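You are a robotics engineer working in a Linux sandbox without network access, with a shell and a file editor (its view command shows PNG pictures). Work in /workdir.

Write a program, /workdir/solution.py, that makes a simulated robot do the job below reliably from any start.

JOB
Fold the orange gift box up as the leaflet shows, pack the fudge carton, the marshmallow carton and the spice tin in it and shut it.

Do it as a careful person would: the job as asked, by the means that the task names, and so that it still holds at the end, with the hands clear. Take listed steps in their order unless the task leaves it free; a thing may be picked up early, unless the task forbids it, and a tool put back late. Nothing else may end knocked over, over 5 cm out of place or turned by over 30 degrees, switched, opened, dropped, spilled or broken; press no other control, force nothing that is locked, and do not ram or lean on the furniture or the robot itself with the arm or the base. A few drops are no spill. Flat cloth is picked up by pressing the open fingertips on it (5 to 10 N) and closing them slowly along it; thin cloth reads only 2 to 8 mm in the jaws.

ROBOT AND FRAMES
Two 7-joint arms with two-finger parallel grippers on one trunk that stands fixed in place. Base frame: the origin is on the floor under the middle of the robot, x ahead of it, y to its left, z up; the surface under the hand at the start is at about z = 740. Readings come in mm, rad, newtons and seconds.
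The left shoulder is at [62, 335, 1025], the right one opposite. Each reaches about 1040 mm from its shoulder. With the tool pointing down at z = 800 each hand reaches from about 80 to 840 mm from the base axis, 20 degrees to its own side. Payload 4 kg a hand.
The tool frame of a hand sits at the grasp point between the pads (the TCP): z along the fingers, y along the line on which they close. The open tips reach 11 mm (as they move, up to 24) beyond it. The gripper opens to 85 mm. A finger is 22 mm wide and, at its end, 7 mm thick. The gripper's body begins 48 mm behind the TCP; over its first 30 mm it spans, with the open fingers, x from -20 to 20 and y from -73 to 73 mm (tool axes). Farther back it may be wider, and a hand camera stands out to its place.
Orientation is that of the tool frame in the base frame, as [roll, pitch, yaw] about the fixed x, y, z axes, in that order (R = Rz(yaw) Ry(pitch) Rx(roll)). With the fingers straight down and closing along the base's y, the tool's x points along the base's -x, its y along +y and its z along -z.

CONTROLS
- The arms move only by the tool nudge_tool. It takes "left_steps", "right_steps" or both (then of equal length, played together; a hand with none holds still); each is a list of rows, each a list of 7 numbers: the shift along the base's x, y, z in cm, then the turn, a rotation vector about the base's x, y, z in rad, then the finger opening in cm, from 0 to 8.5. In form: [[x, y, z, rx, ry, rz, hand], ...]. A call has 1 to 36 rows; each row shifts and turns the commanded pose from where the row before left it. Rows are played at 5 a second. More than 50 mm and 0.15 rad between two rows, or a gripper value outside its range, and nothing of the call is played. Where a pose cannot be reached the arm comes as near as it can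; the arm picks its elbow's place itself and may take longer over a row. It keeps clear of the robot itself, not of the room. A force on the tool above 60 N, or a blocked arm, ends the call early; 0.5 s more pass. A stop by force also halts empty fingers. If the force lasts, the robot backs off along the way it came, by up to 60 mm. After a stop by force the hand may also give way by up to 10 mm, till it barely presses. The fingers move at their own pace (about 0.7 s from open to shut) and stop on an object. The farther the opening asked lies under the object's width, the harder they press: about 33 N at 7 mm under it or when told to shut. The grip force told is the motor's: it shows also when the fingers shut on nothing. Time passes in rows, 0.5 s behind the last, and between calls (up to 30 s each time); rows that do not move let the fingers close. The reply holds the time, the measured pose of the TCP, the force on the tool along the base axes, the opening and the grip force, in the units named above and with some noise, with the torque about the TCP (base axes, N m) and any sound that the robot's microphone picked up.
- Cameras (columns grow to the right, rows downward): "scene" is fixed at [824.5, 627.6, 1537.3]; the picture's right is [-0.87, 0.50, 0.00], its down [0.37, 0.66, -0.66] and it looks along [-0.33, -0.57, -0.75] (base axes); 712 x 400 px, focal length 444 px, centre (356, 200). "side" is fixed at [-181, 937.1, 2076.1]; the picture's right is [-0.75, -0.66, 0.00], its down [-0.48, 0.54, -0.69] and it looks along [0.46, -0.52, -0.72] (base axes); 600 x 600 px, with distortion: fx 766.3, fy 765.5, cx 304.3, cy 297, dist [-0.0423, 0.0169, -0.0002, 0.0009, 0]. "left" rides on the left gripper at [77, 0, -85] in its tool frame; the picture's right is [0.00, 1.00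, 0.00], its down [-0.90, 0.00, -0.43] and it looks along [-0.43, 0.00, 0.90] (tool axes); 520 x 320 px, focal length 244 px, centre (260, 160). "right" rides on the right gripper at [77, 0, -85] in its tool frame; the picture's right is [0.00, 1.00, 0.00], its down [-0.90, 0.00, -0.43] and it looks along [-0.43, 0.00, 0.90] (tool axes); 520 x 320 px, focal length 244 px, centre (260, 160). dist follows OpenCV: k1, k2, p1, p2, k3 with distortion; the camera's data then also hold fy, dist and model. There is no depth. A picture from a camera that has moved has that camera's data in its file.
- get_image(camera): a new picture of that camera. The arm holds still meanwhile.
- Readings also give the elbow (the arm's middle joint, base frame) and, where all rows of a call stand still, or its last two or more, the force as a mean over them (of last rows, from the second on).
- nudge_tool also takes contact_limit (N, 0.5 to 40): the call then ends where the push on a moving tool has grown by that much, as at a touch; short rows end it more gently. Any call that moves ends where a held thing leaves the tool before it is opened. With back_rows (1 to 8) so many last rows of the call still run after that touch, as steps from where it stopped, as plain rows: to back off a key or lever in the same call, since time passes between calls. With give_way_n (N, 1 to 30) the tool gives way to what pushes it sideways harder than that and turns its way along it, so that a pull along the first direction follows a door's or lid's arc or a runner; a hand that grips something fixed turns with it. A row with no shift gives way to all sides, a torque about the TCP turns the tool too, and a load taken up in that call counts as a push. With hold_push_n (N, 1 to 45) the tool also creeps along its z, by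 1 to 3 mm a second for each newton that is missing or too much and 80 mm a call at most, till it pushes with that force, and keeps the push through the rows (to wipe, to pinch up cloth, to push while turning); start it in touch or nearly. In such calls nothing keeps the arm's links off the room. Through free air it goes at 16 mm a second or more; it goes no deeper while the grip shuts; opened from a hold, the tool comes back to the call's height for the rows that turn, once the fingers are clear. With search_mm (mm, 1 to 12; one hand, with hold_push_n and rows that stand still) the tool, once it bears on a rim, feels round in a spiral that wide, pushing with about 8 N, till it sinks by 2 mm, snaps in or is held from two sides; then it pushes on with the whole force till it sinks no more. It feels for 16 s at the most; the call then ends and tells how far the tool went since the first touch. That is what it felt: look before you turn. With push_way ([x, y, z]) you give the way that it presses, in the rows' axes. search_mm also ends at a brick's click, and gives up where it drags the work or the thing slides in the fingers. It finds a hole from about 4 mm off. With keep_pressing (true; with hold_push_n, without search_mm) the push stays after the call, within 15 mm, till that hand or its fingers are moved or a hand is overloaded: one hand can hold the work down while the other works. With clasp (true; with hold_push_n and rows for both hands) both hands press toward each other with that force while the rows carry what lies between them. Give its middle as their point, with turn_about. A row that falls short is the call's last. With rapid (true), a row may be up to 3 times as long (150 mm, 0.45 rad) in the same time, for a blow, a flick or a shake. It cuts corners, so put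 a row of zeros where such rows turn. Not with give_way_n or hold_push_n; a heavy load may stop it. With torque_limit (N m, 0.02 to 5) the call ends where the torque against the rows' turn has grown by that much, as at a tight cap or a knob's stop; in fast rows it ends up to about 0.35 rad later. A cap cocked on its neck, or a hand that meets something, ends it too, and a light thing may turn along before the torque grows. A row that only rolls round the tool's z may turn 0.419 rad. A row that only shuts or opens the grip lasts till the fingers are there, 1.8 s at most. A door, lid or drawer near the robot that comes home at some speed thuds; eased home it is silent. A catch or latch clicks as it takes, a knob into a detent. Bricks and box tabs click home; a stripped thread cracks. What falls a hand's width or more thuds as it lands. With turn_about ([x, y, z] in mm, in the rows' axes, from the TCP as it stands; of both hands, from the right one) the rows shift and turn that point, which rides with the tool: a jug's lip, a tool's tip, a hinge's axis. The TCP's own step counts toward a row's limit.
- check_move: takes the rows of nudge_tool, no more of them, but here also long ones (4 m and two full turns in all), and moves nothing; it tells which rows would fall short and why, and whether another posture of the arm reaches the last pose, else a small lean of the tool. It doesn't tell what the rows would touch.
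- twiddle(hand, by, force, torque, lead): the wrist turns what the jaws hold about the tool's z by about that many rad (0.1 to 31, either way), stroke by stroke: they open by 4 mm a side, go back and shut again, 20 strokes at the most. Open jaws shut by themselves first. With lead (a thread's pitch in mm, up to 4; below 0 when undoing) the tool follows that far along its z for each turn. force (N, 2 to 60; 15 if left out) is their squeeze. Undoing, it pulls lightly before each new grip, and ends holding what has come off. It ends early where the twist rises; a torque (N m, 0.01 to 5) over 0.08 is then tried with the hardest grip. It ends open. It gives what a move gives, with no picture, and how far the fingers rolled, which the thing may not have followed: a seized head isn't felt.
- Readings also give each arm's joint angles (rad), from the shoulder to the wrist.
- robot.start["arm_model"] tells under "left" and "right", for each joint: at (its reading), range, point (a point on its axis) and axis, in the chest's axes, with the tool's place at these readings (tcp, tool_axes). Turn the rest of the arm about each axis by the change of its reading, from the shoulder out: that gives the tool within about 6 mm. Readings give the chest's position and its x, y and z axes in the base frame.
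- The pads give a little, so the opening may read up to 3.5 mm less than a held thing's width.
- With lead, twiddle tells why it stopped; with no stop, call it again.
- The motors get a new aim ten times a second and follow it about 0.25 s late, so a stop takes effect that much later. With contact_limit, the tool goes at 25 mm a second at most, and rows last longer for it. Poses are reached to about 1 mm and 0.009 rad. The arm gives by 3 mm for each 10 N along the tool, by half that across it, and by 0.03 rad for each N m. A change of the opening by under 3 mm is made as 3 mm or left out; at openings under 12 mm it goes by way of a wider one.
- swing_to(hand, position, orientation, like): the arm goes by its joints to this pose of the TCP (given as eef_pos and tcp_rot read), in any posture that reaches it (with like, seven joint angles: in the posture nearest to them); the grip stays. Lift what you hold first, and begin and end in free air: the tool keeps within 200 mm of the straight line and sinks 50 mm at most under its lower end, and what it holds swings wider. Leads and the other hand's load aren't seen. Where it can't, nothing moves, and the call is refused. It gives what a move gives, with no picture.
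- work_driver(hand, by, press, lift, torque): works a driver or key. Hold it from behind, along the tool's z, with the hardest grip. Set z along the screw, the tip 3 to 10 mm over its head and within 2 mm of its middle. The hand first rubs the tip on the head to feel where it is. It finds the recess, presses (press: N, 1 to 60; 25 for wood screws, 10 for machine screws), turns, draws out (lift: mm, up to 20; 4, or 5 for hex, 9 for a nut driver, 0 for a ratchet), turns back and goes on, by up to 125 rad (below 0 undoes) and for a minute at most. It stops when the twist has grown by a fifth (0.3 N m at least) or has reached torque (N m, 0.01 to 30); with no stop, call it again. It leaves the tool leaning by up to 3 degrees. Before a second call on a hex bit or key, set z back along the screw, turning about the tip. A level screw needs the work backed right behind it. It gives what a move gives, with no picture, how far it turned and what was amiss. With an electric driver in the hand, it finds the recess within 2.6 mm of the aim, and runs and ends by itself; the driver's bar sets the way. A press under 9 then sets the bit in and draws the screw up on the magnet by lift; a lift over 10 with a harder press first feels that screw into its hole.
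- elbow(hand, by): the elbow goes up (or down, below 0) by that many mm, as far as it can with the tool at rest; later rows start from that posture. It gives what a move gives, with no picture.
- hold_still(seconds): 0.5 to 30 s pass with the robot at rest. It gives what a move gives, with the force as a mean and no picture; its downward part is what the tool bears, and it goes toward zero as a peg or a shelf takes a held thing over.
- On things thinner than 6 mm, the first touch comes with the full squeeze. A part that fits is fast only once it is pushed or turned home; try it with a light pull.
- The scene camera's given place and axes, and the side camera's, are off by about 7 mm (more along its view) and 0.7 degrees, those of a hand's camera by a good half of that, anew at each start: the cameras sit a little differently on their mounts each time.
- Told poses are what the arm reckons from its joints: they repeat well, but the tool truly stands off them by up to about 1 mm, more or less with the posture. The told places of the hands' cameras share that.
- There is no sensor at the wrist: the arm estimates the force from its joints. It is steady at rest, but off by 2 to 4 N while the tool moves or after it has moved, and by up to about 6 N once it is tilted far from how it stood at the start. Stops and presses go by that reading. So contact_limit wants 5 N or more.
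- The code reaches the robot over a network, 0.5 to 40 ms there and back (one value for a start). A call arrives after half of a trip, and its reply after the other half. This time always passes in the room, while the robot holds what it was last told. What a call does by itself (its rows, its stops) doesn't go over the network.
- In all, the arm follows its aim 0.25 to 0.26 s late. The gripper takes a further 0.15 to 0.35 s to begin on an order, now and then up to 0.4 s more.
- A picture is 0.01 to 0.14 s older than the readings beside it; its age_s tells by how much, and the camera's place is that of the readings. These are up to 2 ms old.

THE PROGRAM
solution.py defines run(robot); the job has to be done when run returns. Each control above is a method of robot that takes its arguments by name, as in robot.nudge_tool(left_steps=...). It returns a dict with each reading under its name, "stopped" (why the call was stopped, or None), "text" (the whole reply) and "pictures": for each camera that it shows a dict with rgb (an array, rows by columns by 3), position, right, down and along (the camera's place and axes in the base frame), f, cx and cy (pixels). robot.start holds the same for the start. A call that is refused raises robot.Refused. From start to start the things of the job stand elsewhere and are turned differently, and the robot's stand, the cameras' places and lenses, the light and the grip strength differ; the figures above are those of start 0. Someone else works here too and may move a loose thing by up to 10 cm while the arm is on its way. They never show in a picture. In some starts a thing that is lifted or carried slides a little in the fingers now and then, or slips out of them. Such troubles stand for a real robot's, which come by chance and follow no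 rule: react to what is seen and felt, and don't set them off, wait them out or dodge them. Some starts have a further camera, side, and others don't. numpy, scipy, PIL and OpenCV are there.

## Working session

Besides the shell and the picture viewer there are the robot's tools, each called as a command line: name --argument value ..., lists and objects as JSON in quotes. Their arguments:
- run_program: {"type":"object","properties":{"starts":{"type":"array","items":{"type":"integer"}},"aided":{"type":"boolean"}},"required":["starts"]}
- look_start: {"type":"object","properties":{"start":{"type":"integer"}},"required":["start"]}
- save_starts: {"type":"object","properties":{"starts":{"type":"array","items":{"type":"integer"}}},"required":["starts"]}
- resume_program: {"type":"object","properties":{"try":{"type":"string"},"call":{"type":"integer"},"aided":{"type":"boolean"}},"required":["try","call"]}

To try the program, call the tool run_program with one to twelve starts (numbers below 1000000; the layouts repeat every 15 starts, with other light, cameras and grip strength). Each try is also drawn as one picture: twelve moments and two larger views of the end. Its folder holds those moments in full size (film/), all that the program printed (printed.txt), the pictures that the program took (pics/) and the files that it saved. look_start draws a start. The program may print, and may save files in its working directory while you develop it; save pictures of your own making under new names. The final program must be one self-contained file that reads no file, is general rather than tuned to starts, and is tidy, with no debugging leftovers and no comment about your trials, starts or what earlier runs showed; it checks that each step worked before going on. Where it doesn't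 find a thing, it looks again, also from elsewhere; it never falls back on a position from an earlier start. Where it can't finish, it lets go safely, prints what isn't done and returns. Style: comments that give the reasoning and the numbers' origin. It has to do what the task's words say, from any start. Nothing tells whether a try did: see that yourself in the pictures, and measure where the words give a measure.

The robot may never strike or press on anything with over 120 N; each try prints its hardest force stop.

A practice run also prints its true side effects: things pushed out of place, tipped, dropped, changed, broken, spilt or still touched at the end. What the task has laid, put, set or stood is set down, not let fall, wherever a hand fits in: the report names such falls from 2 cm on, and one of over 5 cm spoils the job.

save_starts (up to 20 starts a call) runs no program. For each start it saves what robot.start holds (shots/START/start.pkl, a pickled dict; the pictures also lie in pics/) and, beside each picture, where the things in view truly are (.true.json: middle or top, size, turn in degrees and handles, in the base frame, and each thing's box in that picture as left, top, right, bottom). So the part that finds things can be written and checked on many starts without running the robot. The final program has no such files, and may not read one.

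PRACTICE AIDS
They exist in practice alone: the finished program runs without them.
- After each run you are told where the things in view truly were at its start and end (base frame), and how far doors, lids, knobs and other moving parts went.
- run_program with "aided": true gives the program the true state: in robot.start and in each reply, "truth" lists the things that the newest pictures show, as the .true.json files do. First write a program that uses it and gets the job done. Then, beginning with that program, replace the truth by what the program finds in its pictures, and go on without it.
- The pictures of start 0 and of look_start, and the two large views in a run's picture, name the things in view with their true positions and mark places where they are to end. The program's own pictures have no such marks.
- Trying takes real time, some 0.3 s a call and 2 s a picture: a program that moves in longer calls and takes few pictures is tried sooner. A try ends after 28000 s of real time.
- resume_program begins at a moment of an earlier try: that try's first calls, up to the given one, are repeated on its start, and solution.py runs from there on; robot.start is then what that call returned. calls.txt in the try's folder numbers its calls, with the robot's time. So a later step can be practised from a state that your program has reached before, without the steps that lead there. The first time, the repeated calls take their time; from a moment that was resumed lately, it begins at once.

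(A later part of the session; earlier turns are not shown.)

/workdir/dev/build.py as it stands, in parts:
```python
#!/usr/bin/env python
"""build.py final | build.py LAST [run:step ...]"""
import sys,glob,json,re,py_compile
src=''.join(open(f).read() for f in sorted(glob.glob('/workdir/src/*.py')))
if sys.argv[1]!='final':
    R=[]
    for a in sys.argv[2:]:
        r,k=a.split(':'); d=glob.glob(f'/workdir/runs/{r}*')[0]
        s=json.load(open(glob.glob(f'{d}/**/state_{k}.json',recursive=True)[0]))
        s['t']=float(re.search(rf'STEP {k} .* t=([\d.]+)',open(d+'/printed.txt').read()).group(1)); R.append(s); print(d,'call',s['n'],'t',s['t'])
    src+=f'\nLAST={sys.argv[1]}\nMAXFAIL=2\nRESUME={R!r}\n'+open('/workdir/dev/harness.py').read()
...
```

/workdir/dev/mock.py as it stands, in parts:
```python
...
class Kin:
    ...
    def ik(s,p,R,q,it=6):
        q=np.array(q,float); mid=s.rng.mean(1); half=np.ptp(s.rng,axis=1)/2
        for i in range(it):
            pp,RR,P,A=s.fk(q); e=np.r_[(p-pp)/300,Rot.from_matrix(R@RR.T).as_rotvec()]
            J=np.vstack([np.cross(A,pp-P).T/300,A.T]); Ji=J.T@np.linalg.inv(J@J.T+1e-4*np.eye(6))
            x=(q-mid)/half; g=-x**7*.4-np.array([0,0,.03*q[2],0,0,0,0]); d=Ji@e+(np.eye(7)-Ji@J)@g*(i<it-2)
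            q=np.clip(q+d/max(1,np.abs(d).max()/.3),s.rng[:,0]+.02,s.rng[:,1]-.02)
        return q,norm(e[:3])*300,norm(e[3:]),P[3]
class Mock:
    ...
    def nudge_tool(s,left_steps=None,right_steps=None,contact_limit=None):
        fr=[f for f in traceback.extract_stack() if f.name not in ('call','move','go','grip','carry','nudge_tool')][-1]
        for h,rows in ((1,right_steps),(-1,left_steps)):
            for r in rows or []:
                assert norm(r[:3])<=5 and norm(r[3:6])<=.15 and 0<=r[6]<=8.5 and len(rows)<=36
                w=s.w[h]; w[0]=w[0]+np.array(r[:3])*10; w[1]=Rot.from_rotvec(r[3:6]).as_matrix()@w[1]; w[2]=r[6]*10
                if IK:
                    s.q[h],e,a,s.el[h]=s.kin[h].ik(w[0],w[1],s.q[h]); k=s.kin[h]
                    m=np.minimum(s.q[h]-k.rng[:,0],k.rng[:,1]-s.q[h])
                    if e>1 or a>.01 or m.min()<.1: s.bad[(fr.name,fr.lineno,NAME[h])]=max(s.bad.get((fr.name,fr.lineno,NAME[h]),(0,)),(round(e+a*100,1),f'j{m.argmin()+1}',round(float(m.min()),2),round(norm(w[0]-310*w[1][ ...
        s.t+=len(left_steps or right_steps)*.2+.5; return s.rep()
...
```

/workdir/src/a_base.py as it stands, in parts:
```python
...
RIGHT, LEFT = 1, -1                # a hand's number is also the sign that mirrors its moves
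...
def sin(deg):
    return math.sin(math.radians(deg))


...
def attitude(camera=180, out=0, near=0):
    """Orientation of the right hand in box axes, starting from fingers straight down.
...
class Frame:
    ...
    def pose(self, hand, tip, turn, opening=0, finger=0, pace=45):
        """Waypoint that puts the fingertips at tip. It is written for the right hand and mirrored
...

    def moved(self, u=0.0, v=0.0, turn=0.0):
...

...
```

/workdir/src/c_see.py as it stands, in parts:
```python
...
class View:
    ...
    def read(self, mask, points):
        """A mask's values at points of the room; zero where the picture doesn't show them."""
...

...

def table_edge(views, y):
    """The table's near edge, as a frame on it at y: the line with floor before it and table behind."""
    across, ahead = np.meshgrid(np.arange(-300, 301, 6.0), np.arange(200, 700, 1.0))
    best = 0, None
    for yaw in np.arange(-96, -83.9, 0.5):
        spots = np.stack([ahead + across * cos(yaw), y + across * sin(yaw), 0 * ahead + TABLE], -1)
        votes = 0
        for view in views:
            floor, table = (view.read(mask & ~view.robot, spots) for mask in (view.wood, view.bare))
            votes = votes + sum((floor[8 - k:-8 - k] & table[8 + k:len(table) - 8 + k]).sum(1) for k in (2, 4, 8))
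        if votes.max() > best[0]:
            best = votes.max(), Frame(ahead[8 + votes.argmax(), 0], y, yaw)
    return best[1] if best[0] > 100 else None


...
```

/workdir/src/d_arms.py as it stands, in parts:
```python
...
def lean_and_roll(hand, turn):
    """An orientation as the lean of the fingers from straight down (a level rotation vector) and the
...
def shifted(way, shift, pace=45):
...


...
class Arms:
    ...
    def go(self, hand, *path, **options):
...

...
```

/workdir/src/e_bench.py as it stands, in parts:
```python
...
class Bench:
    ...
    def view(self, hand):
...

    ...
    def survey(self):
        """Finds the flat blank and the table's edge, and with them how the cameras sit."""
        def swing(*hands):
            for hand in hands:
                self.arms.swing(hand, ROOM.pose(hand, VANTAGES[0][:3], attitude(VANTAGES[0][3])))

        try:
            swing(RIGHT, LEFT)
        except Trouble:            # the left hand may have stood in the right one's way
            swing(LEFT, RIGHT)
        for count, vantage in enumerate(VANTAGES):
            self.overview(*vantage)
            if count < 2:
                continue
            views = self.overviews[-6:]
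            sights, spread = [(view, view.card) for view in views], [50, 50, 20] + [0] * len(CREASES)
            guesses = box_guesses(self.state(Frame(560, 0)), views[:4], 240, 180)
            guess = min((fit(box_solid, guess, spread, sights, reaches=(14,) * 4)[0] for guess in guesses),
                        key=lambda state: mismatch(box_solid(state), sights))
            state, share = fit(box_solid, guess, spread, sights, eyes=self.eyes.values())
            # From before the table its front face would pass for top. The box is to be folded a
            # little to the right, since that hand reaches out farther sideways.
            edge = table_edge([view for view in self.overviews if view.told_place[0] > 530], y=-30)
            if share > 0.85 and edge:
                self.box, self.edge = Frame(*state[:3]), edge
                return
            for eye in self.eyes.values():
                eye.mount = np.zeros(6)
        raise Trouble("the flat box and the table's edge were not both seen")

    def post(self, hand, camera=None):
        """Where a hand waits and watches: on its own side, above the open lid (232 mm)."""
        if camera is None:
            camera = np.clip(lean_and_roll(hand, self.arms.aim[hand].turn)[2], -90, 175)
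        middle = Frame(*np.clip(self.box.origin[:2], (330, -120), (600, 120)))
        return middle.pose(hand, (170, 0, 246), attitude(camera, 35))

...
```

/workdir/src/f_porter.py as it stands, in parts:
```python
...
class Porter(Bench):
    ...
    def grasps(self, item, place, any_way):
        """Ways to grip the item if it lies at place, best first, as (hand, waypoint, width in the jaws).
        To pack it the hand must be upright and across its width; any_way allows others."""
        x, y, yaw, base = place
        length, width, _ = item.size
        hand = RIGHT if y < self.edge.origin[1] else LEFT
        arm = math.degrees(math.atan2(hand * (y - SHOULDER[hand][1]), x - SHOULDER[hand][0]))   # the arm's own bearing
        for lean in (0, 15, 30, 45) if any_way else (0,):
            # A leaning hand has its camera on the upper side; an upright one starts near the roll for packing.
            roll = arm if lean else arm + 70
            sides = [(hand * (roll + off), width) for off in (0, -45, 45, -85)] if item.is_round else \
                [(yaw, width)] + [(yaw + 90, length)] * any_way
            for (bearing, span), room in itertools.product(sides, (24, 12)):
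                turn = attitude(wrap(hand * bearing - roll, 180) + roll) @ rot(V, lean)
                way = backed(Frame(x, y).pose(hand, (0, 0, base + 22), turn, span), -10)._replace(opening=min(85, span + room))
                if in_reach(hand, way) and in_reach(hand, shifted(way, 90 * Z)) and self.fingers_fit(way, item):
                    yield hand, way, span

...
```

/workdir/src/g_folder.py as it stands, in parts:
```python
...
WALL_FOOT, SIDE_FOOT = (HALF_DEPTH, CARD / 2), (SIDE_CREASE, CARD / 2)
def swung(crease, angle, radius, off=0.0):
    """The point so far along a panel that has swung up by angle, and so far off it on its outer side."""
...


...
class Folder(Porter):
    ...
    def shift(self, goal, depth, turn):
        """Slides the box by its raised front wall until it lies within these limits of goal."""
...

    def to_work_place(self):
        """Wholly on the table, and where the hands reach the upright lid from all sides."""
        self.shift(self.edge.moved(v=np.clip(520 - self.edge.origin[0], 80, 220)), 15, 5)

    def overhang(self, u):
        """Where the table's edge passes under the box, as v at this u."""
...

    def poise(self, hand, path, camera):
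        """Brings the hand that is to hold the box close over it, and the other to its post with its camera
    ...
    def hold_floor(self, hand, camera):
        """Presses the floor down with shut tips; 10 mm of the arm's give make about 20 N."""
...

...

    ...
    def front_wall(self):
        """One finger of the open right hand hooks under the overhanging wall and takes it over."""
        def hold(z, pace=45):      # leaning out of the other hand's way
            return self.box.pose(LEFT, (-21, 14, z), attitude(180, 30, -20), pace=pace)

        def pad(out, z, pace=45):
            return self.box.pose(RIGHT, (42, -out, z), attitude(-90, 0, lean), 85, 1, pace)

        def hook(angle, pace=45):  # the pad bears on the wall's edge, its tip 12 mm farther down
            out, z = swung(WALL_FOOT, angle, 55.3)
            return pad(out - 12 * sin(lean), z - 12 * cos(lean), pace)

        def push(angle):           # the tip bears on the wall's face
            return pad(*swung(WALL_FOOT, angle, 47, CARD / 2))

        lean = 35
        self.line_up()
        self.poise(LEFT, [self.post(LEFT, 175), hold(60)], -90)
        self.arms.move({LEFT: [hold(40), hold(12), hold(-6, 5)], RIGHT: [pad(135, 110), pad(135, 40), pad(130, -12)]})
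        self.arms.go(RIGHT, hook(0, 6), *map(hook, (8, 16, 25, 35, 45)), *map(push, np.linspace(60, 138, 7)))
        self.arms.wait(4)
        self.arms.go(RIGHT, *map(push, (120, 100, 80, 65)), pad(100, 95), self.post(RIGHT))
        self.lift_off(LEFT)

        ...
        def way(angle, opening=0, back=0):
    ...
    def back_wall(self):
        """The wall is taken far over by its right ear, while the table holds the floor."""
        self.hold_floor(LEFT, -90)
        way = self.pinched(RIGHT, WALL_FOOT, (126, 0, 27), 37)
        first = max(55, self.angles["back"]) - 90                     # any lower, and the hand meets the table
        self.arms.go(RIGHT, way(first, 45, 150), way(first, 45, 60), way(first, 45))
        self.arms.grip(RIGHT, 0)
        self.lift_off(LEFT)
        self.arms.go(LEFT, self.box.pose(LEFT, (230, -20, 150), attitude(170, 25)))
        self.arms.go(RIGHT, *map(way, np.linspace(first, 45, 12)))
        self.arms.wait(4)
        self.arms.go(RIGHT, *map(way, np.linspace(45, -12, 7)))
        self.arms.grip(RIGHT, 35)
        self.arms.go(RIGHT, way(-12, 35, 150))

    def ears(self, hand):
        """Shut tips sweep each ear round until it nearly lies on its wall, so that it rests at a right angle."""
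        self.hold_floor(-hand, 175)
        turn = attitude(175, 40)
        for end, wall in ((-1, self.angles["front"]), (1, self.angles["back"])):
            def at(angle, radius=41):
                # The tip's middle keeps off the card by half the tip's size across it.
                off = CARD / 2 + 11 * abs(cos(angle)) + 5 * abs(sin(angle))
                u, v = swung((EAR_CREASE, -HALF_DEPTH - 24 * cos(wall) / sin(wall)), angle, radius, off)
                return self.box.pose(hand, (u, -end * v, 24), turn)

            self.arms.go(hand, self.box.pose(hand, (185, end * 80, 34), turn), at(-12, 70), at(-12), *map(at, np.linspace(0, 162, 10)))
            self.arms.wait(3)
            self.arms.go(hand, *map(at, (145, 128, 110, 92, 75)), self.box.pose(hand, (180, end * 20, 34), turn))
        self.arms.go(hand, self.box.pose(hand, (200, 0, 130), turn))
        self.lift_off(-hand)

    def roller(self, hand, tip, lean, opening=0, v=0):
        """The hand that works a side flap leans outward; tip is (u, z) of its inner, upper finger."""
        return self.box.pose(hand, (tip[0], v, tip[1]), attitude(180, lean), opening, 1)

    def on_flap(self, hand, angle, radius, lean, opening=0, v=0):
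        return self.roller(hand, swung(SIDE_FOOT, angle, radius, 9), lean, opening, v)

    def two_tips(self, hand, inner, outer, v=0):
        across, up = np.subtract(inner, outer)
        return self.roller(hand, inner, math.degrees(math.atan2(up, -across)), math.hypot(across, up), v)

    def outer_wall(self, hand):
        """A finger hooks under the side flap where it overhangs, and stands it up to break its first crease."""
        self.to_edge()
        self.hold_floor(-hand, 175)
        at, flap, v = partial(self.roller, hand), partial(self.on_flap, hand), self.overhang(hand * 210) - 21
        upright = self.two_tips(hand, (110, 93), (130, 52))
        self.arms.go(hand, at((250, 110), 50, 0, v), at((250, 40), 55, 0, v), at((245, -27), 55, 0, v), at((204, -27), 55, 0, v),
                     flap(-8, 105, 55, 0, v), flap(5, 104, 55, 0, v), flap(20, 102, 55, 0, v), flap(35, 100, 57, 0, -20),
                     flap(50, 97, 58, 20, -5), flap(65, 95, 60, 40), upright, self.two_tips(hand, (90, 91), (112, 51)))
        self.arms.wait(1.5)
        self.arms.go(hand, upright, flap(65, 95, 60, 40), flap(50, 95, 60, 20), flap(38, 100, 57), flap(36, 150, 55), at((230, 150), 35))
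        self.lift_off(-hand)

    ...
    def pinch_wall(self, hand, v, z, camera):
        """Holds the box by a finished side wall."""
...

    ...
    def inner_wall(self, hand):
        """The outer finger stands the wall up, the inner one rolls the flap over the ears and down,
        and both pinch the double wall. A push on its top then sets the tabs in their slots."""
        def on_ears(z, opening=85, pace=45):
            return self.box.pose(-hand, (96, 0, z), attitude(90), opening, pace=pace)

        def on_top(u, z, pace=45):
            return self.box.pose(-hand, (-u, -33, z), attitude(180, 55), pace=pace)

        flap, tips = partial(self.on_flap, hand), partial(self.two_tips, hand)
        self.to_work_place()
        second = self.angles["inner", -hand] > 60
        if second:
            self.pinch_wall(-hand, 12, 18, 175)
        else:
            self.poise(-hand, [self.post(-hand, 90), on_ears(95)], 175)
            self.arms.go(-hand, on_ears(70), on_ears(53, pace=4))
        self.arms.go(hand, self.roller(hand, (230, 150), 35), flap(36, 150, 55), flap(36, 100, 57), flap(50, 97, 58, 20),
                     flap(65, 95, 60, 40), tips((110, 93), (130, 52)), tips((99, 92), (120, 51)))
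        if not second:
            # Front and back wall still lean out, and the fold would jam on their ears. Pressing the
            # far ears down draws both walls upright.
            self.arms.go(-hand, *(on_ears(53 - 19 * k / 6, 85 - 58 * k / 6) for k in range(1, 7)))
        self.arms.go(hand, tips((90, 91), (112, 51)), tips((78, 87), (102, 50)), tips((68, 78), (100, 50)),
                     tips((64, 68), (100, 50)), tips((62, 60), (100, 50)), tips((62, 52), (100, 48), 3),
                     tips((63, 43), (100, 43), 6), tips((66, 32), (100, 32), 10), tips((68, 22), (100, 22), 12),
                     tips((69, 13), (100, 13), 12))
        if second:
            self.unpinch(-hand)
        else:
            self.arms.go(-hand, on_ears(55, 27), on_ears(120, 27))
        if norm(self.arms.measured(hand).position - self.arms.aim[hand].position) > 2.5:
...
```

```bash
cd /workdir; python - <<'EOF'
def edit(f,*pairs):
    s=open(f).read()
    for a,b in pairs:
        assert s.count(a)==1,(a,s.count(a))
        s=s.replace(a,b)
    open(f,'w').write(s)
edit('src/g_folder.py',
("attitude(180, 30, -20), pace=pace)","attitude(0, 30, -20), pace=pace)"),
("attitude(-90, 0, lean), 85, 1, pace)","attitude(90, 0, lean), 85, -1, pace)"),
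("self.poise(LEFT, [self.post(LEFT, 175), hold(60)], -90)","self.poise(LEFT, [hold(60)], 90)"),
('''    def to_work_place(self):
        """Wholly on the table, and where the hands reach the upright lid from all sides."""
        self.shift(self.edge.moved(v=np.clip(520 - self.edge.origin[0], 80, 220)), 15, 5)
''','''    def to_distance(self, x, least):
        """A hand that leans outward has its wrist right before its shoulder, where it can't come near.
        So the box goes out to about x, and at least so far behind the edge."""
        self.shift(self.edge.moved(v=np.clip(x - self.edge.origin[0], least, 230)), 15, 5)
'''),
('''        self.hold_floor(LEFT, -90)
''','''        self.to_distance(470, 20)
        self.hold_floor(LEFT, -90)
'''),
("        self.arms.go(RIGHT, way(first, 45, 150), way(first, 45, 60), way(first, 45))\n",
 "        aside = self.box.axes @ U\n        self.arms.go(RIGHT, shifted(way(first, 45), 100 * aside + 80 * Z), shifted(way(first, 45, 20), 40 * aside), way(first, 45))\n"),
('''        self.hold_floor(-hand, 175)
        turn = attitude(175, 40)''','''        self.to_distance(470, 20)
        self.hold_floor(-hand, 175)
        turn = attitude(175, 40)'''),
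('''        self.to_work_place()
        second''','''        self.to_distance(520, 80)
        second'''),
('''        self.to_work_place()
        self.pinch_wall(RIGHT''','''        self.to_distance(520, 80)
        self.pinch_wall(RIGHT'''),
('''    def roller(self, hand, tip, lean, opening=0, v=0):
        """The hand that works a side flap leans outward; tip is (u, z) of its inner, upper finger."""
        return self.box.pose(hand, (tip[0], v, tip[1]), attitude(180, lean), opening, 1)

    def on_flap(self, hand, angle, radius, lean, opening=0, v=0):
        return self.roller(hand, swung(SIDE_FOOT, angle, radius, 9), lean, opening, v)

    def two_tips(self, hand, inner, outer, v=0):
        across, up = np.subtract(inner, outer)
        return self.roller(hand, inner, math.degrees(math.atan2(up, -across)), math.hypot(across, up), v)
''','''    def roller(self, hand, near=0):
        """Three ways to place the hand that works a side flap, leaning outward: by (u, z) of its inner, upper
        tip, by where that tip is under the straight flap, and by (u, z) of both tips."""
        def at(tip, lean, opening=0, v=0):
            return self.box.pose(hand, (tip[0], v, tip[1]), attitude(180, lean, near), opening, 1)

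        def flap(angle, radius, lean, opening=0, v=0):
            return at(swung(SIDE_FOOT, angle, radius, 9), lean, opening, v)

        def tips(inner, outer, v=0):
            across, up = np.subtract(inner, outer)
            return at(inner, math.degrees(math.atan2(up, -across)), math.hypot(across, up), v)

        return at, flap, tips
'''),
('''        at, flap, v = partial(self.roller, hand), partial(self.on_flap, hand), self.overhang(hand * 210) - 21
        upright = self.two_tips(hand, (110, 93), (130, 52))
''','''        at, flap, tips = self.roller(hand, near=-15)                  # leaning back keeps the wrist off the shoulder
        upright, v = tips((110, 93), (130, 52)), self.overhang(hand * 210) - 26
'''),
("self.two_tips(hand, (90, 91), (112, 51))","tips((90, 91), (112, 51))"),
("        flap, tips = partial(self.on_flap, hand), partial(self.two_tips, hand)\n","        at, flap, tips = self.roller(hand)\n"),
("self.roller(hand, (230, 150), 35)","at((230, 150), 35)"),
)
edit('src/e_bench.py',
('''            # From before the table its front face would pass for top. The box is to be folded a
            # little to the right, since that hand reaches out farther sideways.
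            edge = table_edge([view for view in self.overviews if view.told_place[0] > 530], y=-30)''','''            # Seen from before the table, its front face would pass for its top.
            edge = table_edge([view for view in self.overviews if view.told_place[0] > 530])'''))
edit('src/c_see.py',
("def table_edge(views, y):","def table_edge(views):"),("as a frame on it at y:","as a frame on it:"),("y + across * sin(yaw)","across * sin(yaw)"),("0], y, yaw)","0], 0, yaw)"))
edit('dev/mock.py',
("g=-x**7*.4-np.array([0,0,.03*q[2],0,0,0,0])","g=-x**9*.2-np.array([0,0,.3*q[2],0,0,0,0])"),
("                    m=np.minimum","                    if e>1 or a>.01:\n                        s.q[h],e,a,s.el[h]=min((k.ik(w[0],w[1],[0,.3,0,1.6,0,1.3,j],40) for j in (-2,0,2)),key=lambda r:r[1]+100*r[2]); e=max(e,1.01)\n                    m=np.minimum"))
EOF
(for n in 7 8; do timeout 500 python dev/mock.py $n > /tmp/mock$n.txt 2>&1 & done; wait); cat /tmp/mock{7,8}.txt | cut -c1-250; python dev/build.py 3
```

```text
The box is folded, packed and shut.
7 xe 280 t 491 calls 259 pics 83 cpu 73
     ('lift_back', 1051, 'right') (6.5, 'j7', 0.02, 331)
     ('lift_back', 1053, 'right') (1.4, 'j7', 0.02, 373)
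     ('poise', 992, 'left') (10.5, 'j7', 0.02, 357)
     ('back_wall', 1074, 'left') (1.0, 'j7', 0.18, 425)
     ('back_wall', 1075, 'right') (0.0, 'j4', 0.1, 273)
     ('back_wall', 1077, 'right') (0.0, 'j4', 0.1, 273)
     ('poise', 992, 'right') (10.6, 'j7', 0.02, 357)
     ('look', 622, 'left') (1.0, 'j7', 0.12, 505)
     ('look', 622, 'right') (10.5, 'j7', 0.02, 357)
     ('shift', 962, 'left') (4.9, 'j7', 0.02, 335)
     ('inner_wall', 1163, 'right') (1.0, 'j7', 0.31, 499)
     ('inner_wall', 1163, 'left') (1.0, 'j7', 0.38, 510)
     ('take', 738, 'left') (2.2, 'j7', 0.02, 514)
     ('take', 738, 'right') (1.0, 'j7', 0.06, 510)
     ('shut', 1237, 'left') (0.0, 'j7', 0.1, 460)
The box is folded, packed and shut.
8 xe 489 t 451 calls 246 pics 74 cpu 66
     ('poise', 992, 'left') (2.9, 'j7', 0.02, 504)
     ('back_wall', 1074, 'left') (1.0, 'j7', 0.16, 459)
     ('poise', 992, 'right') (2.3, 'j7', 0.02, 558)
     ('look', 622, 'left') (1.0, 'j7', 0.09, 558)
     ('look', 622, 'right') (2.5, 'j7', 0.02, 505)
     ('shift', 962, 'left') (2.0, 'j7', 0.02, 480)
     ('inner_wall', 1163, 'right') (1.0, 'j7', 0.28, 552)
     ('inner_wall', 1163, 'left') (1.0, 'j7', 0.28, 552)
     ('take', 738, 'left') (1.0, 'j7', 0.06, 569)
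     ('take', 738, 'right') (1.0, 'j7', 0.05, 576)
```

```bash
cd /workdir; cat > dev/ed.py <<'EOF'
def edit(f,*pairs):
    f='/workdir/'+f; s=open(f).read()
    for a,b in pairs:
        assert s.count(a)==1,(a,s.count(a))
        s=s.replace(a,b)
    open(f,'w').write(s)
EOF
python - <<'EOF'
import sys; sys.path.insert(0,'dev'); from ed import edit
edit('src/e_bench.py',
('''        if camera is None:
            camera = np.clip(lean_and_roll(hand, self.arms.aim[hand].turn)[2], -90, 175)
''','''        if camera is None:
            camera = lean_and_roll(hand, self.arms.aim[hand].turn)[2]
        camera = np.clip(camera, -90, 150)         # as far as the wrist rolls there
'''))
edit('src/f_porter.py',("arm + 70","arm + 50"))
EOF
python dev/build.py 3
```

```text
(no output)
```

run_program --starts '[7,8,12,3]' --aided true

```text
start 7: the program ran to its end; ended at 215 s after 117 calls; force stops 0; side effects: none; picture: runs/040_start7/film.png
truly, at the start (base frame, mm): orange gift box middle [570.0, -131.0, 741.0], turned 48.0 degrees; fudge carton middle [487.0, 185.0, 755.0], turned 51.0 degrees; orange gift box inside top [567.0, -128.0, 743.0], turned 48.0 degrees; marshmallow carton middle [620.0, 148.0, 756.0], turned 151.0 degrees; spice tin middle [541.0, -448.0, 756.0], turned -135.0 degrees; orange gift box left wall top middle [462.0, -249.0, 741.0], turned to 0.0 degrees (shut 90.0, open 0.0); orange gift box left inner wall middle [441.0, -273.0, 741.0], turned to 0.0 degrees (shut 90.0, open 0.0); orange gift box left outer wall middle [484.0, -225.0, 741.0], turned to -0.0 degrees (shut 90.0, open 0.0); orange gift box left front ear middle [554.0, -281.0, 741.0], turned to -0.0 degrees (shut 90.0, open 0.0); orange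 gift box right lid wing middle [509.0, 71.0, 742.0], turned to 0.0 degrees (shut 90.0, open 0.0); orange gift box left back ear middle [422.0, -161.0, 741.0], turned to 0.0 degrees (shut 90.0, open 0.0); orange gift box right back ear middle [586.0, 20.0, 741.0], turned to 0.0 degrees (shut 90.0, open 0.0); orange gift box front wall middle [637.0, -192.0, 741.0], turned to 0.0 degrees (shut 90.0, open 0.0); orange gift box lid middle [437.0, -10.0, 742.0], turned to 0.0 degrees (shut 90.0, open 0.0); orange gift box tuck flap middle [374.0, 47.0, 742.0], turned to -0.0 degrees (shut 90.0, open 0.0); orange gift box back wall middle [503.0, -70.0, 741.0], turned to 0.0 degrees (shut 90.0, open 0.0)
truly, at the end (base frame, mm): orange gift box middle [467.0, 1.0, 742.0], turned -93.0 degrees; fudge carton middle [491.0, 349.0, 755.0], turned 51.0 degrees; orange gift box inside top [471.0, 1.0, 743.0], turned -93.0 degrees; marshmallow carton middle [613.0, 349.0, 756.0], turned 151.0 degrees; spice tin middle [541.0, -448.0, 756.0], turned -135.0 degrees; orange gift box right lid wing middle [620.0, -114.0, 813.0], turned to 11.1 degrees (shut 90.0, open 0.0); orange gift box left front ear middle [405.0, 126.0, 768.0], turned to 0.0 degrees (shut 90.0, open 0.0); orange gift box right back ear middle [546.0, -125.0, 758.0], turned to 1.4 degrees (shut 90.0, open 0.0); orange gift box right inner wall middle [458.0, -190.0, 742.0], turned to 0.0 degrees (shut 90.0, open 0.0); orange gift box left lid wing middle [632.0, 102.0, 809.0], turned to 0.1 degrees (shut 90.0, open 0.0); orange gift box left wall top middle [475.0, 161.0, 742.0], turned to -0.0 degrees (shut 90.0, open 0.0); orange gift box right front ear middle [394.0, -118.0, 768.0], turned to -0.0 degrees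 (shut 90.0, open 0.0); orange gift box right wall top middle [460.0, -159.0, 742.0], turned to 0.1 degrees (shut 90.0, open 0.0); orange gift box left inner wall middle [476.0, 193.0, 742.0], turned to -0.0 degrees (shut 90.0, open 0.0); orange gift box left outer wall middle [473.0, 128.0, 742.0], turned to 0.1 degrees (shut 90.0, open 0.0); orange gift box left back ear middle [557.0, 119.0, 757.0], turned to 0.1 degrees (shut 90.0, open 0.0)
truly, parts that move: orange gift box left wall top turns from 90 (shut) to 0 (open) degrees: 0 at the start, 0 to 0 on the way, -0 at the end; orange gift box left inner wall turns from 90 (shut) to 0 (open) degrees: 0 at the start, 0 to 0 on the way, -0 at the end; orange gift box left outer wall turns from 90 (shut) to 0 (open) degrees: -0 at the start, -0 to 0.2 on the way, 0.1 at the end; orange gift box left front ear turns from 90 (shut) to 0 (open) degrees: -0 at the start, -0 to 0.7 on the way, 0 at the end; orange gift box right lid wing turns from 90 (shut) to 0 (open) degrees: 0 at the start, 0 to 25 on the way, 11.1 at the end; orange gift box left back ear turns from 90 (shut) to 0 (open) degrees: 0 at the start, 0 to 0.1 on the way, 0.1 at the end; orange gift box right back ear turns from 90 (shut) to 0 (open) degrees: 0 at the start, -0.3 to 1.4 on the way, 1.4 at the end; orange gift box front wall turns from 90 (shut) to 0 (open) degrees: 0 at the start, 0 to 133.7 on the way, 76 at the end
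e #11 t=13.70 real=42
  #11 fudge [np.float64(0.88), np.float64(0.54), np.float64(0.5)] [488.2 185.5  50.8] 42 [ 1.2  0.5 -0.2]
  #11 marsh [np.float64(0.96), np.float64(0.9), np.float64(0.86)] [621.1 148.2 150.6] 42 [ 1.1  0.2 -0.4]
  #11 spice [np.float64(0.83), np.float64(0.79)] [ 541.3 -448.4    0. ] 49 [  0.3  -0.4 -45. ]
  #13 fudge [np.float64(0.87)] [488.  186.4  51.1] 42 [1.  1.4 0.1]
  #19 set_down:766 TEXT ["stopped in row 8 (left hand): the force on the tool changed by as much as was asked; the commanded pose now lies on the row's line, as far along as the tool got"]
  #23 marsh [np.float64(0.92)] [619.6 148.8 151.4] 42 [-0.4  0.8  0.4]
  #29 set_down:766 TEXT ["stopped in row 8 (left hand): the force on the tool changed by as much as was asked; the commanded pose now lies on the row's line, as far along as the tool got"]
  #34 look q0.98 at [ 570.6 -130.5   47.9] err[ 0.6  0.5 -0.1]
STEP 1 raise the front wall #34 t=65.70 real=117
  #37 look q0.92 at [ 570.1 -130.    47.7] err[ 0.1  1.  -0.3]
  #44 look q0.99 at [487.3 -96.4   2.6] err[0.3 0.6 0.6]
  #47 look q0.94 at [487.  -95.9   2.4] err[0.  1.1 0.4]
  #54 look q0.98 at [379.3   3.5 -90.4] err[ 0.3 -0.5  0.6]
  #57 look q0.97 at [379.3   3.3 -90.6] err[ 0.3 -0.7  0.4]
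  #65 look q0.98 at [380.    3.2 -90.3] err[ 1.   0.2 -0.3] fr77/76
STEP 2 lift the back wall #65 t=131.60 real=257
  #68 look q0.98 at [380.4   2.9 -90.3] err[ 1.4 -0.1 -0.3] fr77/76
  #76 look q0.97 at [309.5   1.  -89.9] err[0.5 0.  0.1] fr77/76
  #79 look q0.99 at [310.    0.4 -90. ] err[ 1.  -0.6 -0. ] fr77/76
  #87 lift_off:1007 TEXT ['stopped in row 3 (left hand): the held thing left the tool; the commanded pose is now the measured one']
  #91 look q0.96 at [306.6   2.5 -88.2] err[-0.4 -0.5 -0.2] fr76 ba36 Rw5/11
STEP 3 raise the back wall #91 t=173.50 real=332
  #94 look q0.98 at [307.7   2.6 -88.5] err[ 0.7 -0.4 -0.5] fr76/76 ba35/35 Rw6
  #102 look q0.89 at [471.5  -1.3 -90. ] err[ 0.5 -0.3 -0. ] fr76 ba33 Rw7/11
  #105 look q0.93 at [472.2  -0.6 -90.1] err[ 1.2  0.4 -0.1] fr77/76 ba34/33 Rw11
  #110 back_wall:1075 TEXT ['left hand out of reach, approached as far as the arm can: row 2 (row 2: joint 3, 7 at its end (1 is at the shoulder); short by 12.0 mm and 0.017 rad)']
raise the back wall: a pose is out of reach
  #117 look:623 TEXT ['left hand out of reach, approached as far as the arm can: row 5 (row 5: joint 1, 7 at its end (1 is at the shoulder); short by 7.0 mm and 0.035 rad)']
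STOPPED a pose is out of reach

start 8: the program ran to its end; ended at 252 s after 149 calls; force stops 0; side effects: none; picture: runs/040_start8/film.png
truly, at the start (base frame, mm): orange gift box middle [605.0, -31.0, 741.0], turned -73.0 degrees; fudge carton middle [649.0, 268.0, 755.0], turned 103.0 degrees; orange gift box inside top [609.0, -30.0, 743.0], turned -73.0 degrees; marshmallow carton middle [875.0, 201.0, 756.0], turned -179.0 degrees; spice tin middle [768.0, -248.0, 756.0], turned 25.0 degrees; orange gift box right front ear middle [555.0, -174.0, 741.0], turned to -0.0 degrees (shut 90.0, open 0.0); orange gift box front wall middle [519.0, -57.0, 741.0], turned to 0.0 degrees (shut 90.0, open 0.0); orange gift box right outer wall middle [642.0, -153.0, 741.0], turned to 0.0 degrees (shut 90.0, open 0.0); orange gift box right wall top middle [651.0, -184.0, 741.0], turned to 0.0 degrees (shut 90.0, open 0.0); orange gift box right inner wall middle [660.0, -215.0, 741.0], turned to 0.0 degrees (shut 90.0, open 0.0); orange gift box left inner wall middle [551.0, 153.0, 741.0], turned to 0.0 degrees (shut 90.0, open 0.0); orange gift box left wall top middle [560.0, 122.0, 741.0], turned to 0.0 degrees (shut 90.0, open 0.0); orange gift box right back ear middle [726.0, -123.0, 741.0], turned to 0.0 degrees (shut 90.0, open 0.0); orange gift box left outer wall middle [569.0, 91.0, 741.0], turned to 0.0 degrees (shut 90.0, open 0.0); orange gift box left front ear middle [485.0, 61.0, 741.0], turned to -0.0 degrees (shut 90.0, open 0.0); orange gift box back wall middle [692.0, -5.0, 741.0], turned to -0.0 degrees (shut 90.0, open 0.0)
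truly, at the end (base frame, mm): orange gift box middle [515.0, -2.0, 741.0], turned -89.0 degrees; fudge carton middle [647.0, 354.0, 755.0], turned 103.0 degrees; orange gift box inside top [519.0, -2.0, 743.0], turned -89.0 degrees; marshmallow carton middle [728.0, 441.0, 756.0], turned 178.0 degrees; spice tin middle [749.0, -400.0, 756.0], turned 25.0 degrees; orange gift box left lid wing middle [601.0, 108.0, 858.0], turned to 0.1 degrees (shut 90.0, open 0.0); orange gift box right lid wing middle [601.0, -109.0, 858.0], turned to 11.6 degrees (shut 90.0, open 0.0); orange gift box tuck flap middle [618.0, 0.0, 940.0], turned to -0.0 degrees (shut 90.0, open 0.0); orange gift box lid middle [603.0, -1.0, 856.0], turned to 5.9 degrees (shut 90.0, open 0.0); orange gift box left back ear middle [582.0, 121.0, 768.0], turned to -0.0 degrees (shut 90.0, open 0.0); orange gift box right front ear middle [448.0, -126.0, 768.0], turned to 0.1 degrees (shut 90.0, open 0.0); orange gift box left front ear middle [443.0, 119.0, 768.0], turned to 0.0 degrees (shut 90.0, open 0.0); orange gift box right back ear middle [587.0, -123.0, 768.0], turned to -1.2 degrees (shut 90.0, open 0.0); orange gift box right inner wall middle [519.0, -194.0, 743.0], turned to 0.0 degrees (shut 90.0, open 0.0); orange gift box left inner wall middle [512.0, 189.0, 742.0], turned to 0.0 degrees (shut 90.0, open 0.0); orange gift box left wall top middle [512.0, 157.0, 742.0], turned to -0.0 degrees (shut 90.0, open 0.0)
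truly, parts that move: orange gift box right front ear turns from 90 (shut) to 0 (open) degrees: -0 at the start, -0 to 0.2 on the way, 0.1 at the end; orange gift box front wall turns from 90 (shut) to 0 (open) degrees: 0 at the start, 0 to 131.2 on the way, 73.4 at the end; orange gift box right outer wall turns from 90 (shut) to 0 (open) degrees: 0 at the start, -0.1 to 0.8 on the way, 0.8 at the end; orange gift box right wall top turns from 90 (shut) to 0 (open) degrees: 0 at the start, 0 to 0.3 on the way, 0.3 at the end; orange gift box right inner wall turns from 90 (shut) to 0 (open) degrees: 0 at the start, 0 to 0 on the way, 0 at the end; orange gift box left inner wall turns from 90 (shut) to 0 (open) degrees: 0 at the start, 0 to 0 on the way, 0 at the end; orange gift box left wall top turns from 90 (shut) to 0 (open) degrees: 0 at the start, -0.1 to 0 on the way, -0 at the end; orange gift box right back ear turns from 90 (shut) to 0 (open) degrees: 0 at the start, -1.3 to 0.2 on the way, -1.2 at the end
n the tool changed by as much as was asked; the commanded pose now lies on the row's line, as far along as the tool got"]
  #23 marsh [np.float64(0.96)] [875.3 199.8   0.5] 42 [ 0.3 -1.2 -0.5]
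  #25 marsh [np.float64(0.96)] [875.4 199.9   0.5] 42 [ 0.4 -1.1 -0.5]
move the things to be packed aside: the marshmallow carton is not squarely between the fingers
  #35 look q0.98 at [605.4 -31.2 -73.2] err[ 0.4 -0.2 -0.2]
move the things to be packed aside: not done yet
  #37 marsh [np.float64(0.89), np.float64(0.82)] [953.9 138.3  -3.6] 42 [ 0.9 -1.7 -1.6]
  #39 marsh [np.float64(0.95), np.float64(0.7)] [953.6 138.1  -2. ] 42 [ 0.6 -1.9  0. ]
  #45 set_down:766 TEXT ["stopped in row 8 (left hand): the force on the tool changed by as much as was asked; the commanded pose now lies on the row's line, as far along as the tool got"]
  #49 spice [np.float64(0.89)] [ 768.7 -248.4    0. ] 49 [  0.7  -0.4 -25. ]
  #60 look q0.99 at [605.5 -30.9 -73.2] err[ 0.5  0.1 -0.2]
STEP 1 raise the front wall #60 t=100.50 real=167
  #63 look q0.96 at [605.8 -30.8 -73.5] err[ 0.8  0.2 -0.5]
  #70 look q0.99 at [577.7   0.6 -89.2] err[-0.3  0.6 -0.2]
  #73 look q0.98 at [577.9   0.6 -89.3] err[-0.1  0.6 -0.3]
  #81 look q0.99 at [580.3   0.1 -89. ] err[ 0.3  0.1 -0. ] fr75/75
STEP 2 lift the back wall #81 t=138.30 real=242
  #84 look q0.99 at [580.5   0.6 -89.1] err[ 0.5  0.6 -0.1] fr75/75
  #92 look q0.98 at [505.7  -0.8 -89.8] err[-0.3  0.2  0.2] fr75/75
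  #95 look q0.97 at [507.   -0.1 -89.9] err[1.  0.9 0.1] fr75/75
  #103 lift_off:1007 TEXT ['stopped in row 3 (left hand): the held thing left the tool; the commanded pose is now the measured one']
  #107 look q0.77 at [495.4   1.3 -86.7] err[-6.6 -0.7  0.3] TILT28 fr97/72 Rw6 Lo6/0
lift the back wall: not done yet
  #110 look q0.86 at [495.9   2.1 -86.8] err[-6.1  0.1  0.2] TILT28 fr99/72 ba2/27 Rw7 Lo5/0
  #118 look q0.78 at [512.5   0.7 -89.5] err[-4.5 -0.3  0.5] TILT27 fr103/75 Rw8
  #121 look q0.98 at [513.9  -4.5 -87.4] err[-4.1  0.5  0.6] TILT21 fr98/74 ba5/26 Rw9
  #129 lift_off:1007 TEXT ['stopped in row 3 (left hand): the held thing left the tool; the commanded pose is now the measured one']
  #133 look q0.99 at [512.3  -4.4 -87.3] err[-0.7  0.6 -0.3] fr73 ba38 Rw10/12
STEP 3 raise the back wall #133 t=217.20 real=398
  #136 look q0.97 at [513.3  -4.7 -87.3] err[ 0.3  0.3 -0.3] fr74/74 ba37/37 li4/6 Rw14
  #149 look q0.98 at [514.4  -3.1 -88.7] err[-0.6 -1.1  0.3] fr74 ba74 li5/6 Rw12/12
STEP 4 END #149 t=251.80 real=479

start 12: the program ran to its end; ended at 188 s after 101 calls; force stops 0; side effects: none; picture: runs/040_start12/film.png
truly, at the start (base frame, mm): orange gift box middle [599.0, -17.0, 741.0], turned -165.0 degrees; fudge carton middle [688.0, 300.0, 755.0], turned 166.0 degrees; orange gift box inside top [600.0, -21.0, 743.0], turned -165.0 degrees; marshmallow carton middle [652.0, 200.0, 756.0], turned -10.0 degrees; spice tin middle [595.0, -392.0, 756.0], turned 50.0 degrees; orange gift box right lid wing middle [540.0, -220.0, 741.0], turned to 0.0 degrees (shut 90.0, open 0.0); orange gift box right back ear middle [503.0, -135.0, 741.0], turned to 0.0 degrees (shut 90.0, open 0.0); orange gift box lid middle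 [645.0, -191.0, 741.0], turned to -0.0 degrees (shut 90.0, open 0.0); orange gift box back wall middle [622.0, -105.0, 741.0], turned to -0.0 degrees (shut 90.0, open 0.0); orange gift box right outer wall middle [475.0, -50.0, 741.0], turned to -0.0 degrees (shut 90.0, open 0.0); orange gift box right wall top middle [444.0, -59.0, 741.0], turned to -0.0 degrees (shut 90.0, open 0.0); orange gift box right inner wall middle [413.0, -67.0, 741.0], turned to -0.0 degrees (shut 90.0, open 0.0); orange gift box tuck flap middle [667.0, -273.0, 741.0], turned to -0.0 degrees (shut 90.0, open 0.0); orange gift box front wall middle [575.0, 70.0, 741.0], turned to 0.0 degrees (shut 90.0, open 0.0); orange gift box right front ear middle [457.0, 37.0, 741.0], turned to -0.0 degrees (shut 90.0, open 0.0); orange gift box left lid wing middle [750.0, -164.0, 741.0], turned to 0.0 degrees (shut 90.0, open 0.0)
truly, at the end (base frame, mm): orange gift box middle [460.0, 4.0, 741.0], turned -91.0 degrees; fudge carton middle [695.0, 351.0, 755.0], turned 166.0 degrees; orange gift box inside top [464.0, 4.0, 743.0], turned -91.0 degrees; marshmallow carton middle [580.0, 350.0, 756.0], turned -9.0 degrees; spice tin middle [595.0, -392.0, 756.0], turned 50.0 degrees; orange gift box right lid wing middle [552.0, -105.0, 857.0], turned to 11.0 degrees (shut 90.0, open 0.0); orange gift box left lid wing middle [558.0, 111.0, 855.0], turned to 0.0 degrees (shut 90.0, open 0.0); orange gift box tuck flap middle [582.0, 3.0, 935.0], turned to 0.0 degrees (shut 90.0, open 0.0); orange gift box left front ear middle [392.0, 127.0, 768.0], turned to 0.0 degrees (shut 90.0, open 0.0); orange gift box right front ear middle [388.0, -117.0, 768.0], turned to 0.0 degrees (shut 90.0, open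 0.0); orange gift box right back ear middle [528.0, -119.0, 768.0], turned to -0.9 degrees (shut 90.0, open 0.0); orange gift box left back ear middle [531.0, 126.0, 768.0], turned to 0.1 degrees (shut 90.0, open 0.0); orange gift box lid middle [556.0, 3.0, 854.0], turned to 0.6 degrees (shut 90.0, open 0.0); orange gift box right inner wall middle [457.0, -187.0, 743.0], turned to 0.0 degrees (shut 90.0, open 0.0); orange gift box left inner wall middle [462.0, 196.0, 742.0], turned to 0.0 degrees (shut 90.0, open 0.0); orange gift box left wall top middle [462.0, 164.0, 742.0], turned to 0.0 degrees (shut 90.0, open 0.0)
truly, parts that move: orange gift box right lid wing turns from 90 (shut) to 0 (open) degrees: 0 at the start, 0 to 25 on the way, 11 at the end; orange gift box right back ear turns from 90 (shut) to 0 (open) degrees: 0 at the start, -1.2 to 0.8 on the way, -0.9 at the end; orange gift box lid turns from 90 (shut) to 0 (open) degrees: -0 at the start, -0 to 9.6 on the way, 0.6 at the end; orange gift box back wall turns from 90 (shut) to 0 (open) degrees: -0 at the start, -0.7 to 133.3 on the way, 72.2 at the end; orange gift box right outer wall turns from 90 (shut) to 0 (open) degrees: -0 at the start, -0 to 0.9 on the way, 0.7 at the end; orange gift box right wall top turns from 90 (shut) to 0 (open) degrees: -0 at the start, -0 to 0.2 on the way, 0.2 at the end; orange gift box right inner wall turns from 90 (shut) to 0 (open) degrees: -0 at the start, -0 to -0 on the way, 0 at the end; orange gift box tuck flap turns from 90 (shut) to 0 (open) degrees: -0 at the start, -0 to -0 on the way, 0 at the end
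  #11 look q0.00 at [ 598.2  -17.2 -165.2] err[-0.8 -0.2 -0.2]
edge 439.0 -90.0 [array([ 0.1,  0.1,  5.6, -0.1,  0.1,  0.5]), array([ 3.6, -2.9, -2.2, -0.5, -0.2,  0. ])]
STEP 0 move the things to be packed aside #11 t=13.30 real=40
  #11 fudge [np.float64(0.08)] no
  #15 fudge [np.float64(0.82)] [688.3 299.  166. ] 42 [ 0.3 -1.  -0. ]
  #15 marsh [np.float64(0.91), np.float64(0.88)] [652.8 200.4 169.7] 42 [ 0.8  0.4 -0.3]
  #15 spice [np.float64(0.82), np.float64(0.76), np.float64(0.76)] [ 594.4 -391.6    0. ] 49 [ -0.6   0.4 -50. ]
  #17 fudge [np.float64(0.9)] [691.3 299.7 165.8] 42 [ 3.3 -0.3 -0.2]
  #17 marsh [np.float64(0.9)] [652.6 201.  170.7] 42 [0.6 1.  0.7]
  #23 set_down:766 TEXT ["stopped in row 8 (left hand): the force on the tool changed by as much as was asked; the commanded pose now lies on the row's line, as far along as the tool got"]
  #27 marsh [np.float64(0.86)] [651.4 201.6 170.7] 42 [-0.6  1.6  0.7]
  #33 set_down:766 TEXT ["stopped in row 8 (left hand): the force on the tool changed by as much as was asked; the commanded pose now lies on the row's line, as far along as the tool got"]
  #38 look q0.97 at [ 598.   -16.9 -165.2] err[-1.   0.1 -0.2]
STEP 1 raise the front wall #38 t=66.10 real=115
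  #41 look q0.95 at [ 598.8  -17.7 -165.4] err[-0.2 -0.7 -0.4]
  #48 look q0.98 at [529.9   0.2 -91. ] err[-0.1  0.2  0. ]
  #51 look q0.96 at [529.2   1.2 -90.9] err[-0.8  1.2  0.1]
  #59 look q0.98 at [531.4  -0.1 -90.5] err[-0.6 -0.1 -0.5] fr75/74
STEP 2 lift the back wall #59 t=108.80 real=203
  #62 look q0.98 at [531.1   1.  -90.6] err[-0.9  1.  -0.6] fr75/74
  #70 look q0.99 at [459.3  -0.8 -90.1] err[-0.7  0.2 -0.1] fr75/74
  #73 look q1.00 at [459.2  -0.2 -90.1] err[-0.8  0.8 -0.1] fr75/74
  #81 lift_off:1007 TEXT ['stopped in row 3 (left hand): the held thing left the tool; the commanded pose is now the measured one']
  #85 look q0.93 at [456.    1.2 -88.9] err[-1.   0.2  0.1] fr75 ba36 Rw4/11
STEP 3 raise the back wall #85 t=151.60 real=280
  #88 look q0.98 at [455.8   2.2 -88.9] err[-1.2  1.2  0.1] fr75/74 ba35/35 Rw10
  #101 look q0.97 at [459.2   3.4 -90.7] err[-0.8 -0.6  0.3] fr74 ba73 Rw11/11
STEP 4 END #101 t=188.00 real=354

start 3: the program ran to its end; ended at 258 s after 150 calls; force stops 0; side effects: none; picture: runs/040_start3/film.png
truly, at the start (base frame, mm): orange gift box middle [619.0, 103.0, 741.0], turned 161.0 degrees; fudge carton middle [521.0, 378.0, 755.0], turned -32.0 degrees; orange gift box inside top [618.0, 99.0, 743.0], turned 161.0 degrees; marshmallow carton middle [601.0, 411.0, 756.0], turned -91.0 degrees; spice tin middle [722.0, -220.0, 756.0], turned 156.0 degrees; orange gift box right lid wing middle [457.0, -32.0, 741.0], turned to 0.0 degrees (shut 90.0, open 0.0); orange gift box right back ear middle [474.0, 59.0, 741.0], turned to 0.0 degrees (shut 90.0, open 0.0); orange gift box lid middle [559.0, -66.0, 741.0], turned to -0.0 degrees (shut 90.0, open 0.0); orange gift box tuck flap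 middle [531.0, -147.0, 741.0], turned to -0.0 degrees (shut 90.0, open 0.0); orange gift box right front ear middle [533.0, 228.0, 741.0], turned to -0.0 degrees (shut 90.0, open 0.0); orange gift box right inner wall middle [438.0, 167.0, 741.0], turned to 0.0 degrees (shut 90.0, open 0.0); orange gift box right wall top middle [468.0, 156.0, 741.0], turned to 0.0 degrees (shut 90.0, open 0.0); orange gift box back wall middle [589.0, 17.0, 741.0], turned to -0.0 degrees (shut 90.0, open 0.0); orange gift box right outer wall middle [499.0, 145.0, 741.0], turned to 0.0 degrees (shut 90.0, open 0.0); orange gift box front wall middle [649.0, 188.0, 741.0], turned to 0.0 degrees (shut 90.0, open 0.0); orange gift box left lid wing middle [661.0, -104.0, 741.0], turned to 0.0 degrees (shut 90.0, open 0.0)
truly, at the end (base frame, mm): orange gift box middle [471.0, 1.0, 741.0], turned -90.0 degrees; fudge carton middle [521.0, 378.0, 755.0], turned -32.0 degrees; orange gift box inside top [475.0, 1.0, 743.0], turned -90.0 degrees; marshmallow carton middle [601.0, 411.0, 756.0], turned -91.0 degrees; spice tin middle [730.0, -398.0, 756.0], turned 156.0 degrees; orange gift box left front ear middle [400.0, 123.0, 768.0], turned to 0.0 degrees (shut 90.0, open 0.0); orange gift box left wall top middle [470.0, 161.0, 742.0], turned to -0.0 degrees (shut 90.0, open 0.0); orange gift box left outer wall middle [470.0, 129.0, 742.0], turned to 0.3 degrees (shut 90.0, open 0.0); orange gift box left inner wall middle [470.0, 193.0, 742.0], turned to -0.0 degrees (shut 90.0, open 0.0); orange gift box right front ear middle [401.0, -121.0, 768.0], turned to 0.0 degrees (shut 90.0, open 0.0); orange gift box left back ear middle [556.0, 124.0, 755.0], turned to 0.1 degrees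 (shut 90.0, open 0.0); orange gift box front wall middle [400.0, 1.0, 769.0], turned to 71.9 degrees (shut 90.0, open 0.0); orange gift box right inner wall middle [472.0, -190.0, 742.0], turned to 0.0 degrees (shut 90.0, open 0.0); orange gift box right wall top middle [472.0, -159.0, 742.0], turned to -0.0 degrees (shut 90.0, open 0.0); orange gift box left lid wing middle [636.0, 111.0, 799.0], turned to 0.1 degrees (shut 90.0, open 0.0); orange gift box right outer wall middle [471.0, -126.0, 742.0], turned to 0.2 degrees (shut 90.0, open 0.0)
truly, parts that move: orange gift box right lid wing turns from 90 (shut) to 0 (open) degrees: 0 at the start, -0.1 to 18.5 on the way, 6.8 at the end; orange gift box right back ear turns from 90 (shut) to 0 (open) degrees: 0 at the start, 0 to 0.3 on the way, 0.2 at the end; orange gift box lid turns from 90 (shut) to 0 (open) degrees: -0 at the start, -0.4 to 14.3 on the way, 0.5 at the end; orange gift box tuck flap turns from 90 (shut) to 0 (open) degrees: -0 at the start, -0 to 0.1 on the way, 0.1 at the end; orange gift box right front ear turns from 90 (shut) to 0 (open) degrees: -0 at the start, -0 to -0 on the way, 0 at the end; orange gift box right inner wall turns from 90 (shut) to 0 (open) degrees: 0 at the start, 0 to 0.1 on the way, 0 at the end; orange gift box right wall top turns from 90 (shut) to 0 (open) degrees: 0 at the start, 0 to 0 on the way, -0 at the end; orange gift box back wall turns from 90 (shut) to 0 (open) degrees: -0 at the start, -1.3 to 64.4 on the way, 28.5 at the end
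5 look q0.98 at [ 619.6  102.1 -199.3] err[ 0.6 -0.9 -0.3]
move the things to be packed aside: not done yet
  #35 fudge [np.float64(0.66), np.float64(0.62), np.float64(0.62)] no
  #39 fudge [np.float64(0.55)] no
  #48 fudge [np.float64(0.77)] [521.4 377.8 149. ] 42 [ 0.4 -0.2  1. ]
  #48 marsh [np.float64(0.91), np.float64(0.91), np.float64(0.9)] [601.8 411.3  89.3] 42 [0.8 0.3 0.3]
  #48 spice [np.float64(0.79), np.float64(0.77), np.float64(0.74)] [ 723.5 -219.7    0. ] 49 [ 1.5  0.3 24. ]
  #50 spice [np.float64(0.8)] [ 720.5 -221.8    0. ] 49 [-1.5 -1.8 24. ]
  #56 set_down:766 TEXT ["stopped in row 8 (right hand): the force on the tool changed by as much as was asked; the commanded pose now lies on the row's line, as far along as the tool got"]
  #61 look q0.95 at [ 619.4  102.2 -199.4] err[ 0.4 -0.8 -0.4]
STEP 1 raise the front wall #61 t=112.00 real=186
  #64 look q0.86 at [ 618.7  102.  -199.7] err[-0.3 -1.  -0.7]
  #71 look q0.98 at [ 590.4   98.4 -191.1] err[-0.6 -0.6 -0.1]
  #74 look q0.94 at [ 591.2   99.5 -190.9] err[0.2 0.5 0.1]
  #81 look q0.93 at [473.  -10.7 -96.9] err[ 0.  -0.7  0.1]
  #84 look q0.99 at [473.4  -9.4 -97.3] err[ 0.4  0.6 -0.3]
  #91 look q0.96 at [476.3  -9.1 -93.1] err[ 0.3 -0.1 -0.1]
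  #94 look q0.99 at [476.3  -8.1 -93.3] err[ 0.3  0.9 -0.3]
  #101 look q0.95 at [478.3  -6.9 -91.3] err[ 0.3 -0.9 -0.3]
  #104 look q0.98 at [478.   -8.  -91.3] err[-0.  -2.  -0.3]
  #112 look q0.97 at [479.2  -6.7 -91.1] err[ 0.2  0.3 -0.1] fr74/75
STEP 2 lift the back wall #112 t=196.20 real=344
  #115 look q0.99 at [478.7  -8.1 -91. ] err[-0.3 -1.1 -0. ] fr74/75
  #123 look q0.99 at [411.2   0.8 -90.1] err[ 0.2 -0.2 -0.1] fr73/74
  #126 look q1.00 at [411.   -0.6 -90.1] err[-0.  -1.6 -0.1] fr73/74
  #134 lift_off:1007 TEXT ['stopped in row 3 (left hand): the held thing left the tool; the commanded pose is now the measured one']
  #138 look q0.96 at [404.7   3.1 -85.9] err[-0.3 -0.9  0.1] fr72 ba30
STEP 3 raise the back wall #138 t=240.00 real=436
  #141 look q0.97 at [406.5   2.5 -86.1] err[ 1.5 -1.5 -0.1] fr71/72 ba31/29
  #147 look:623 TEXT ['left hand out of reach, approached as far as the arm can: row 5 (row 5: joint 6, 7 at its end (1 is at the shoulder); short by 15.0 mm and 0.035 rad)']
raise the back wall: a pose is out of reach
  #150 look:623 TEXT ['left hand out of reach, approached as far as the arm can: row 1 (row 1: joint 6, 7 at its end (1 is at the shoulder); short by 25.0 mm and 0.07 rad)']
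STOPPED a pose is out of reach
```

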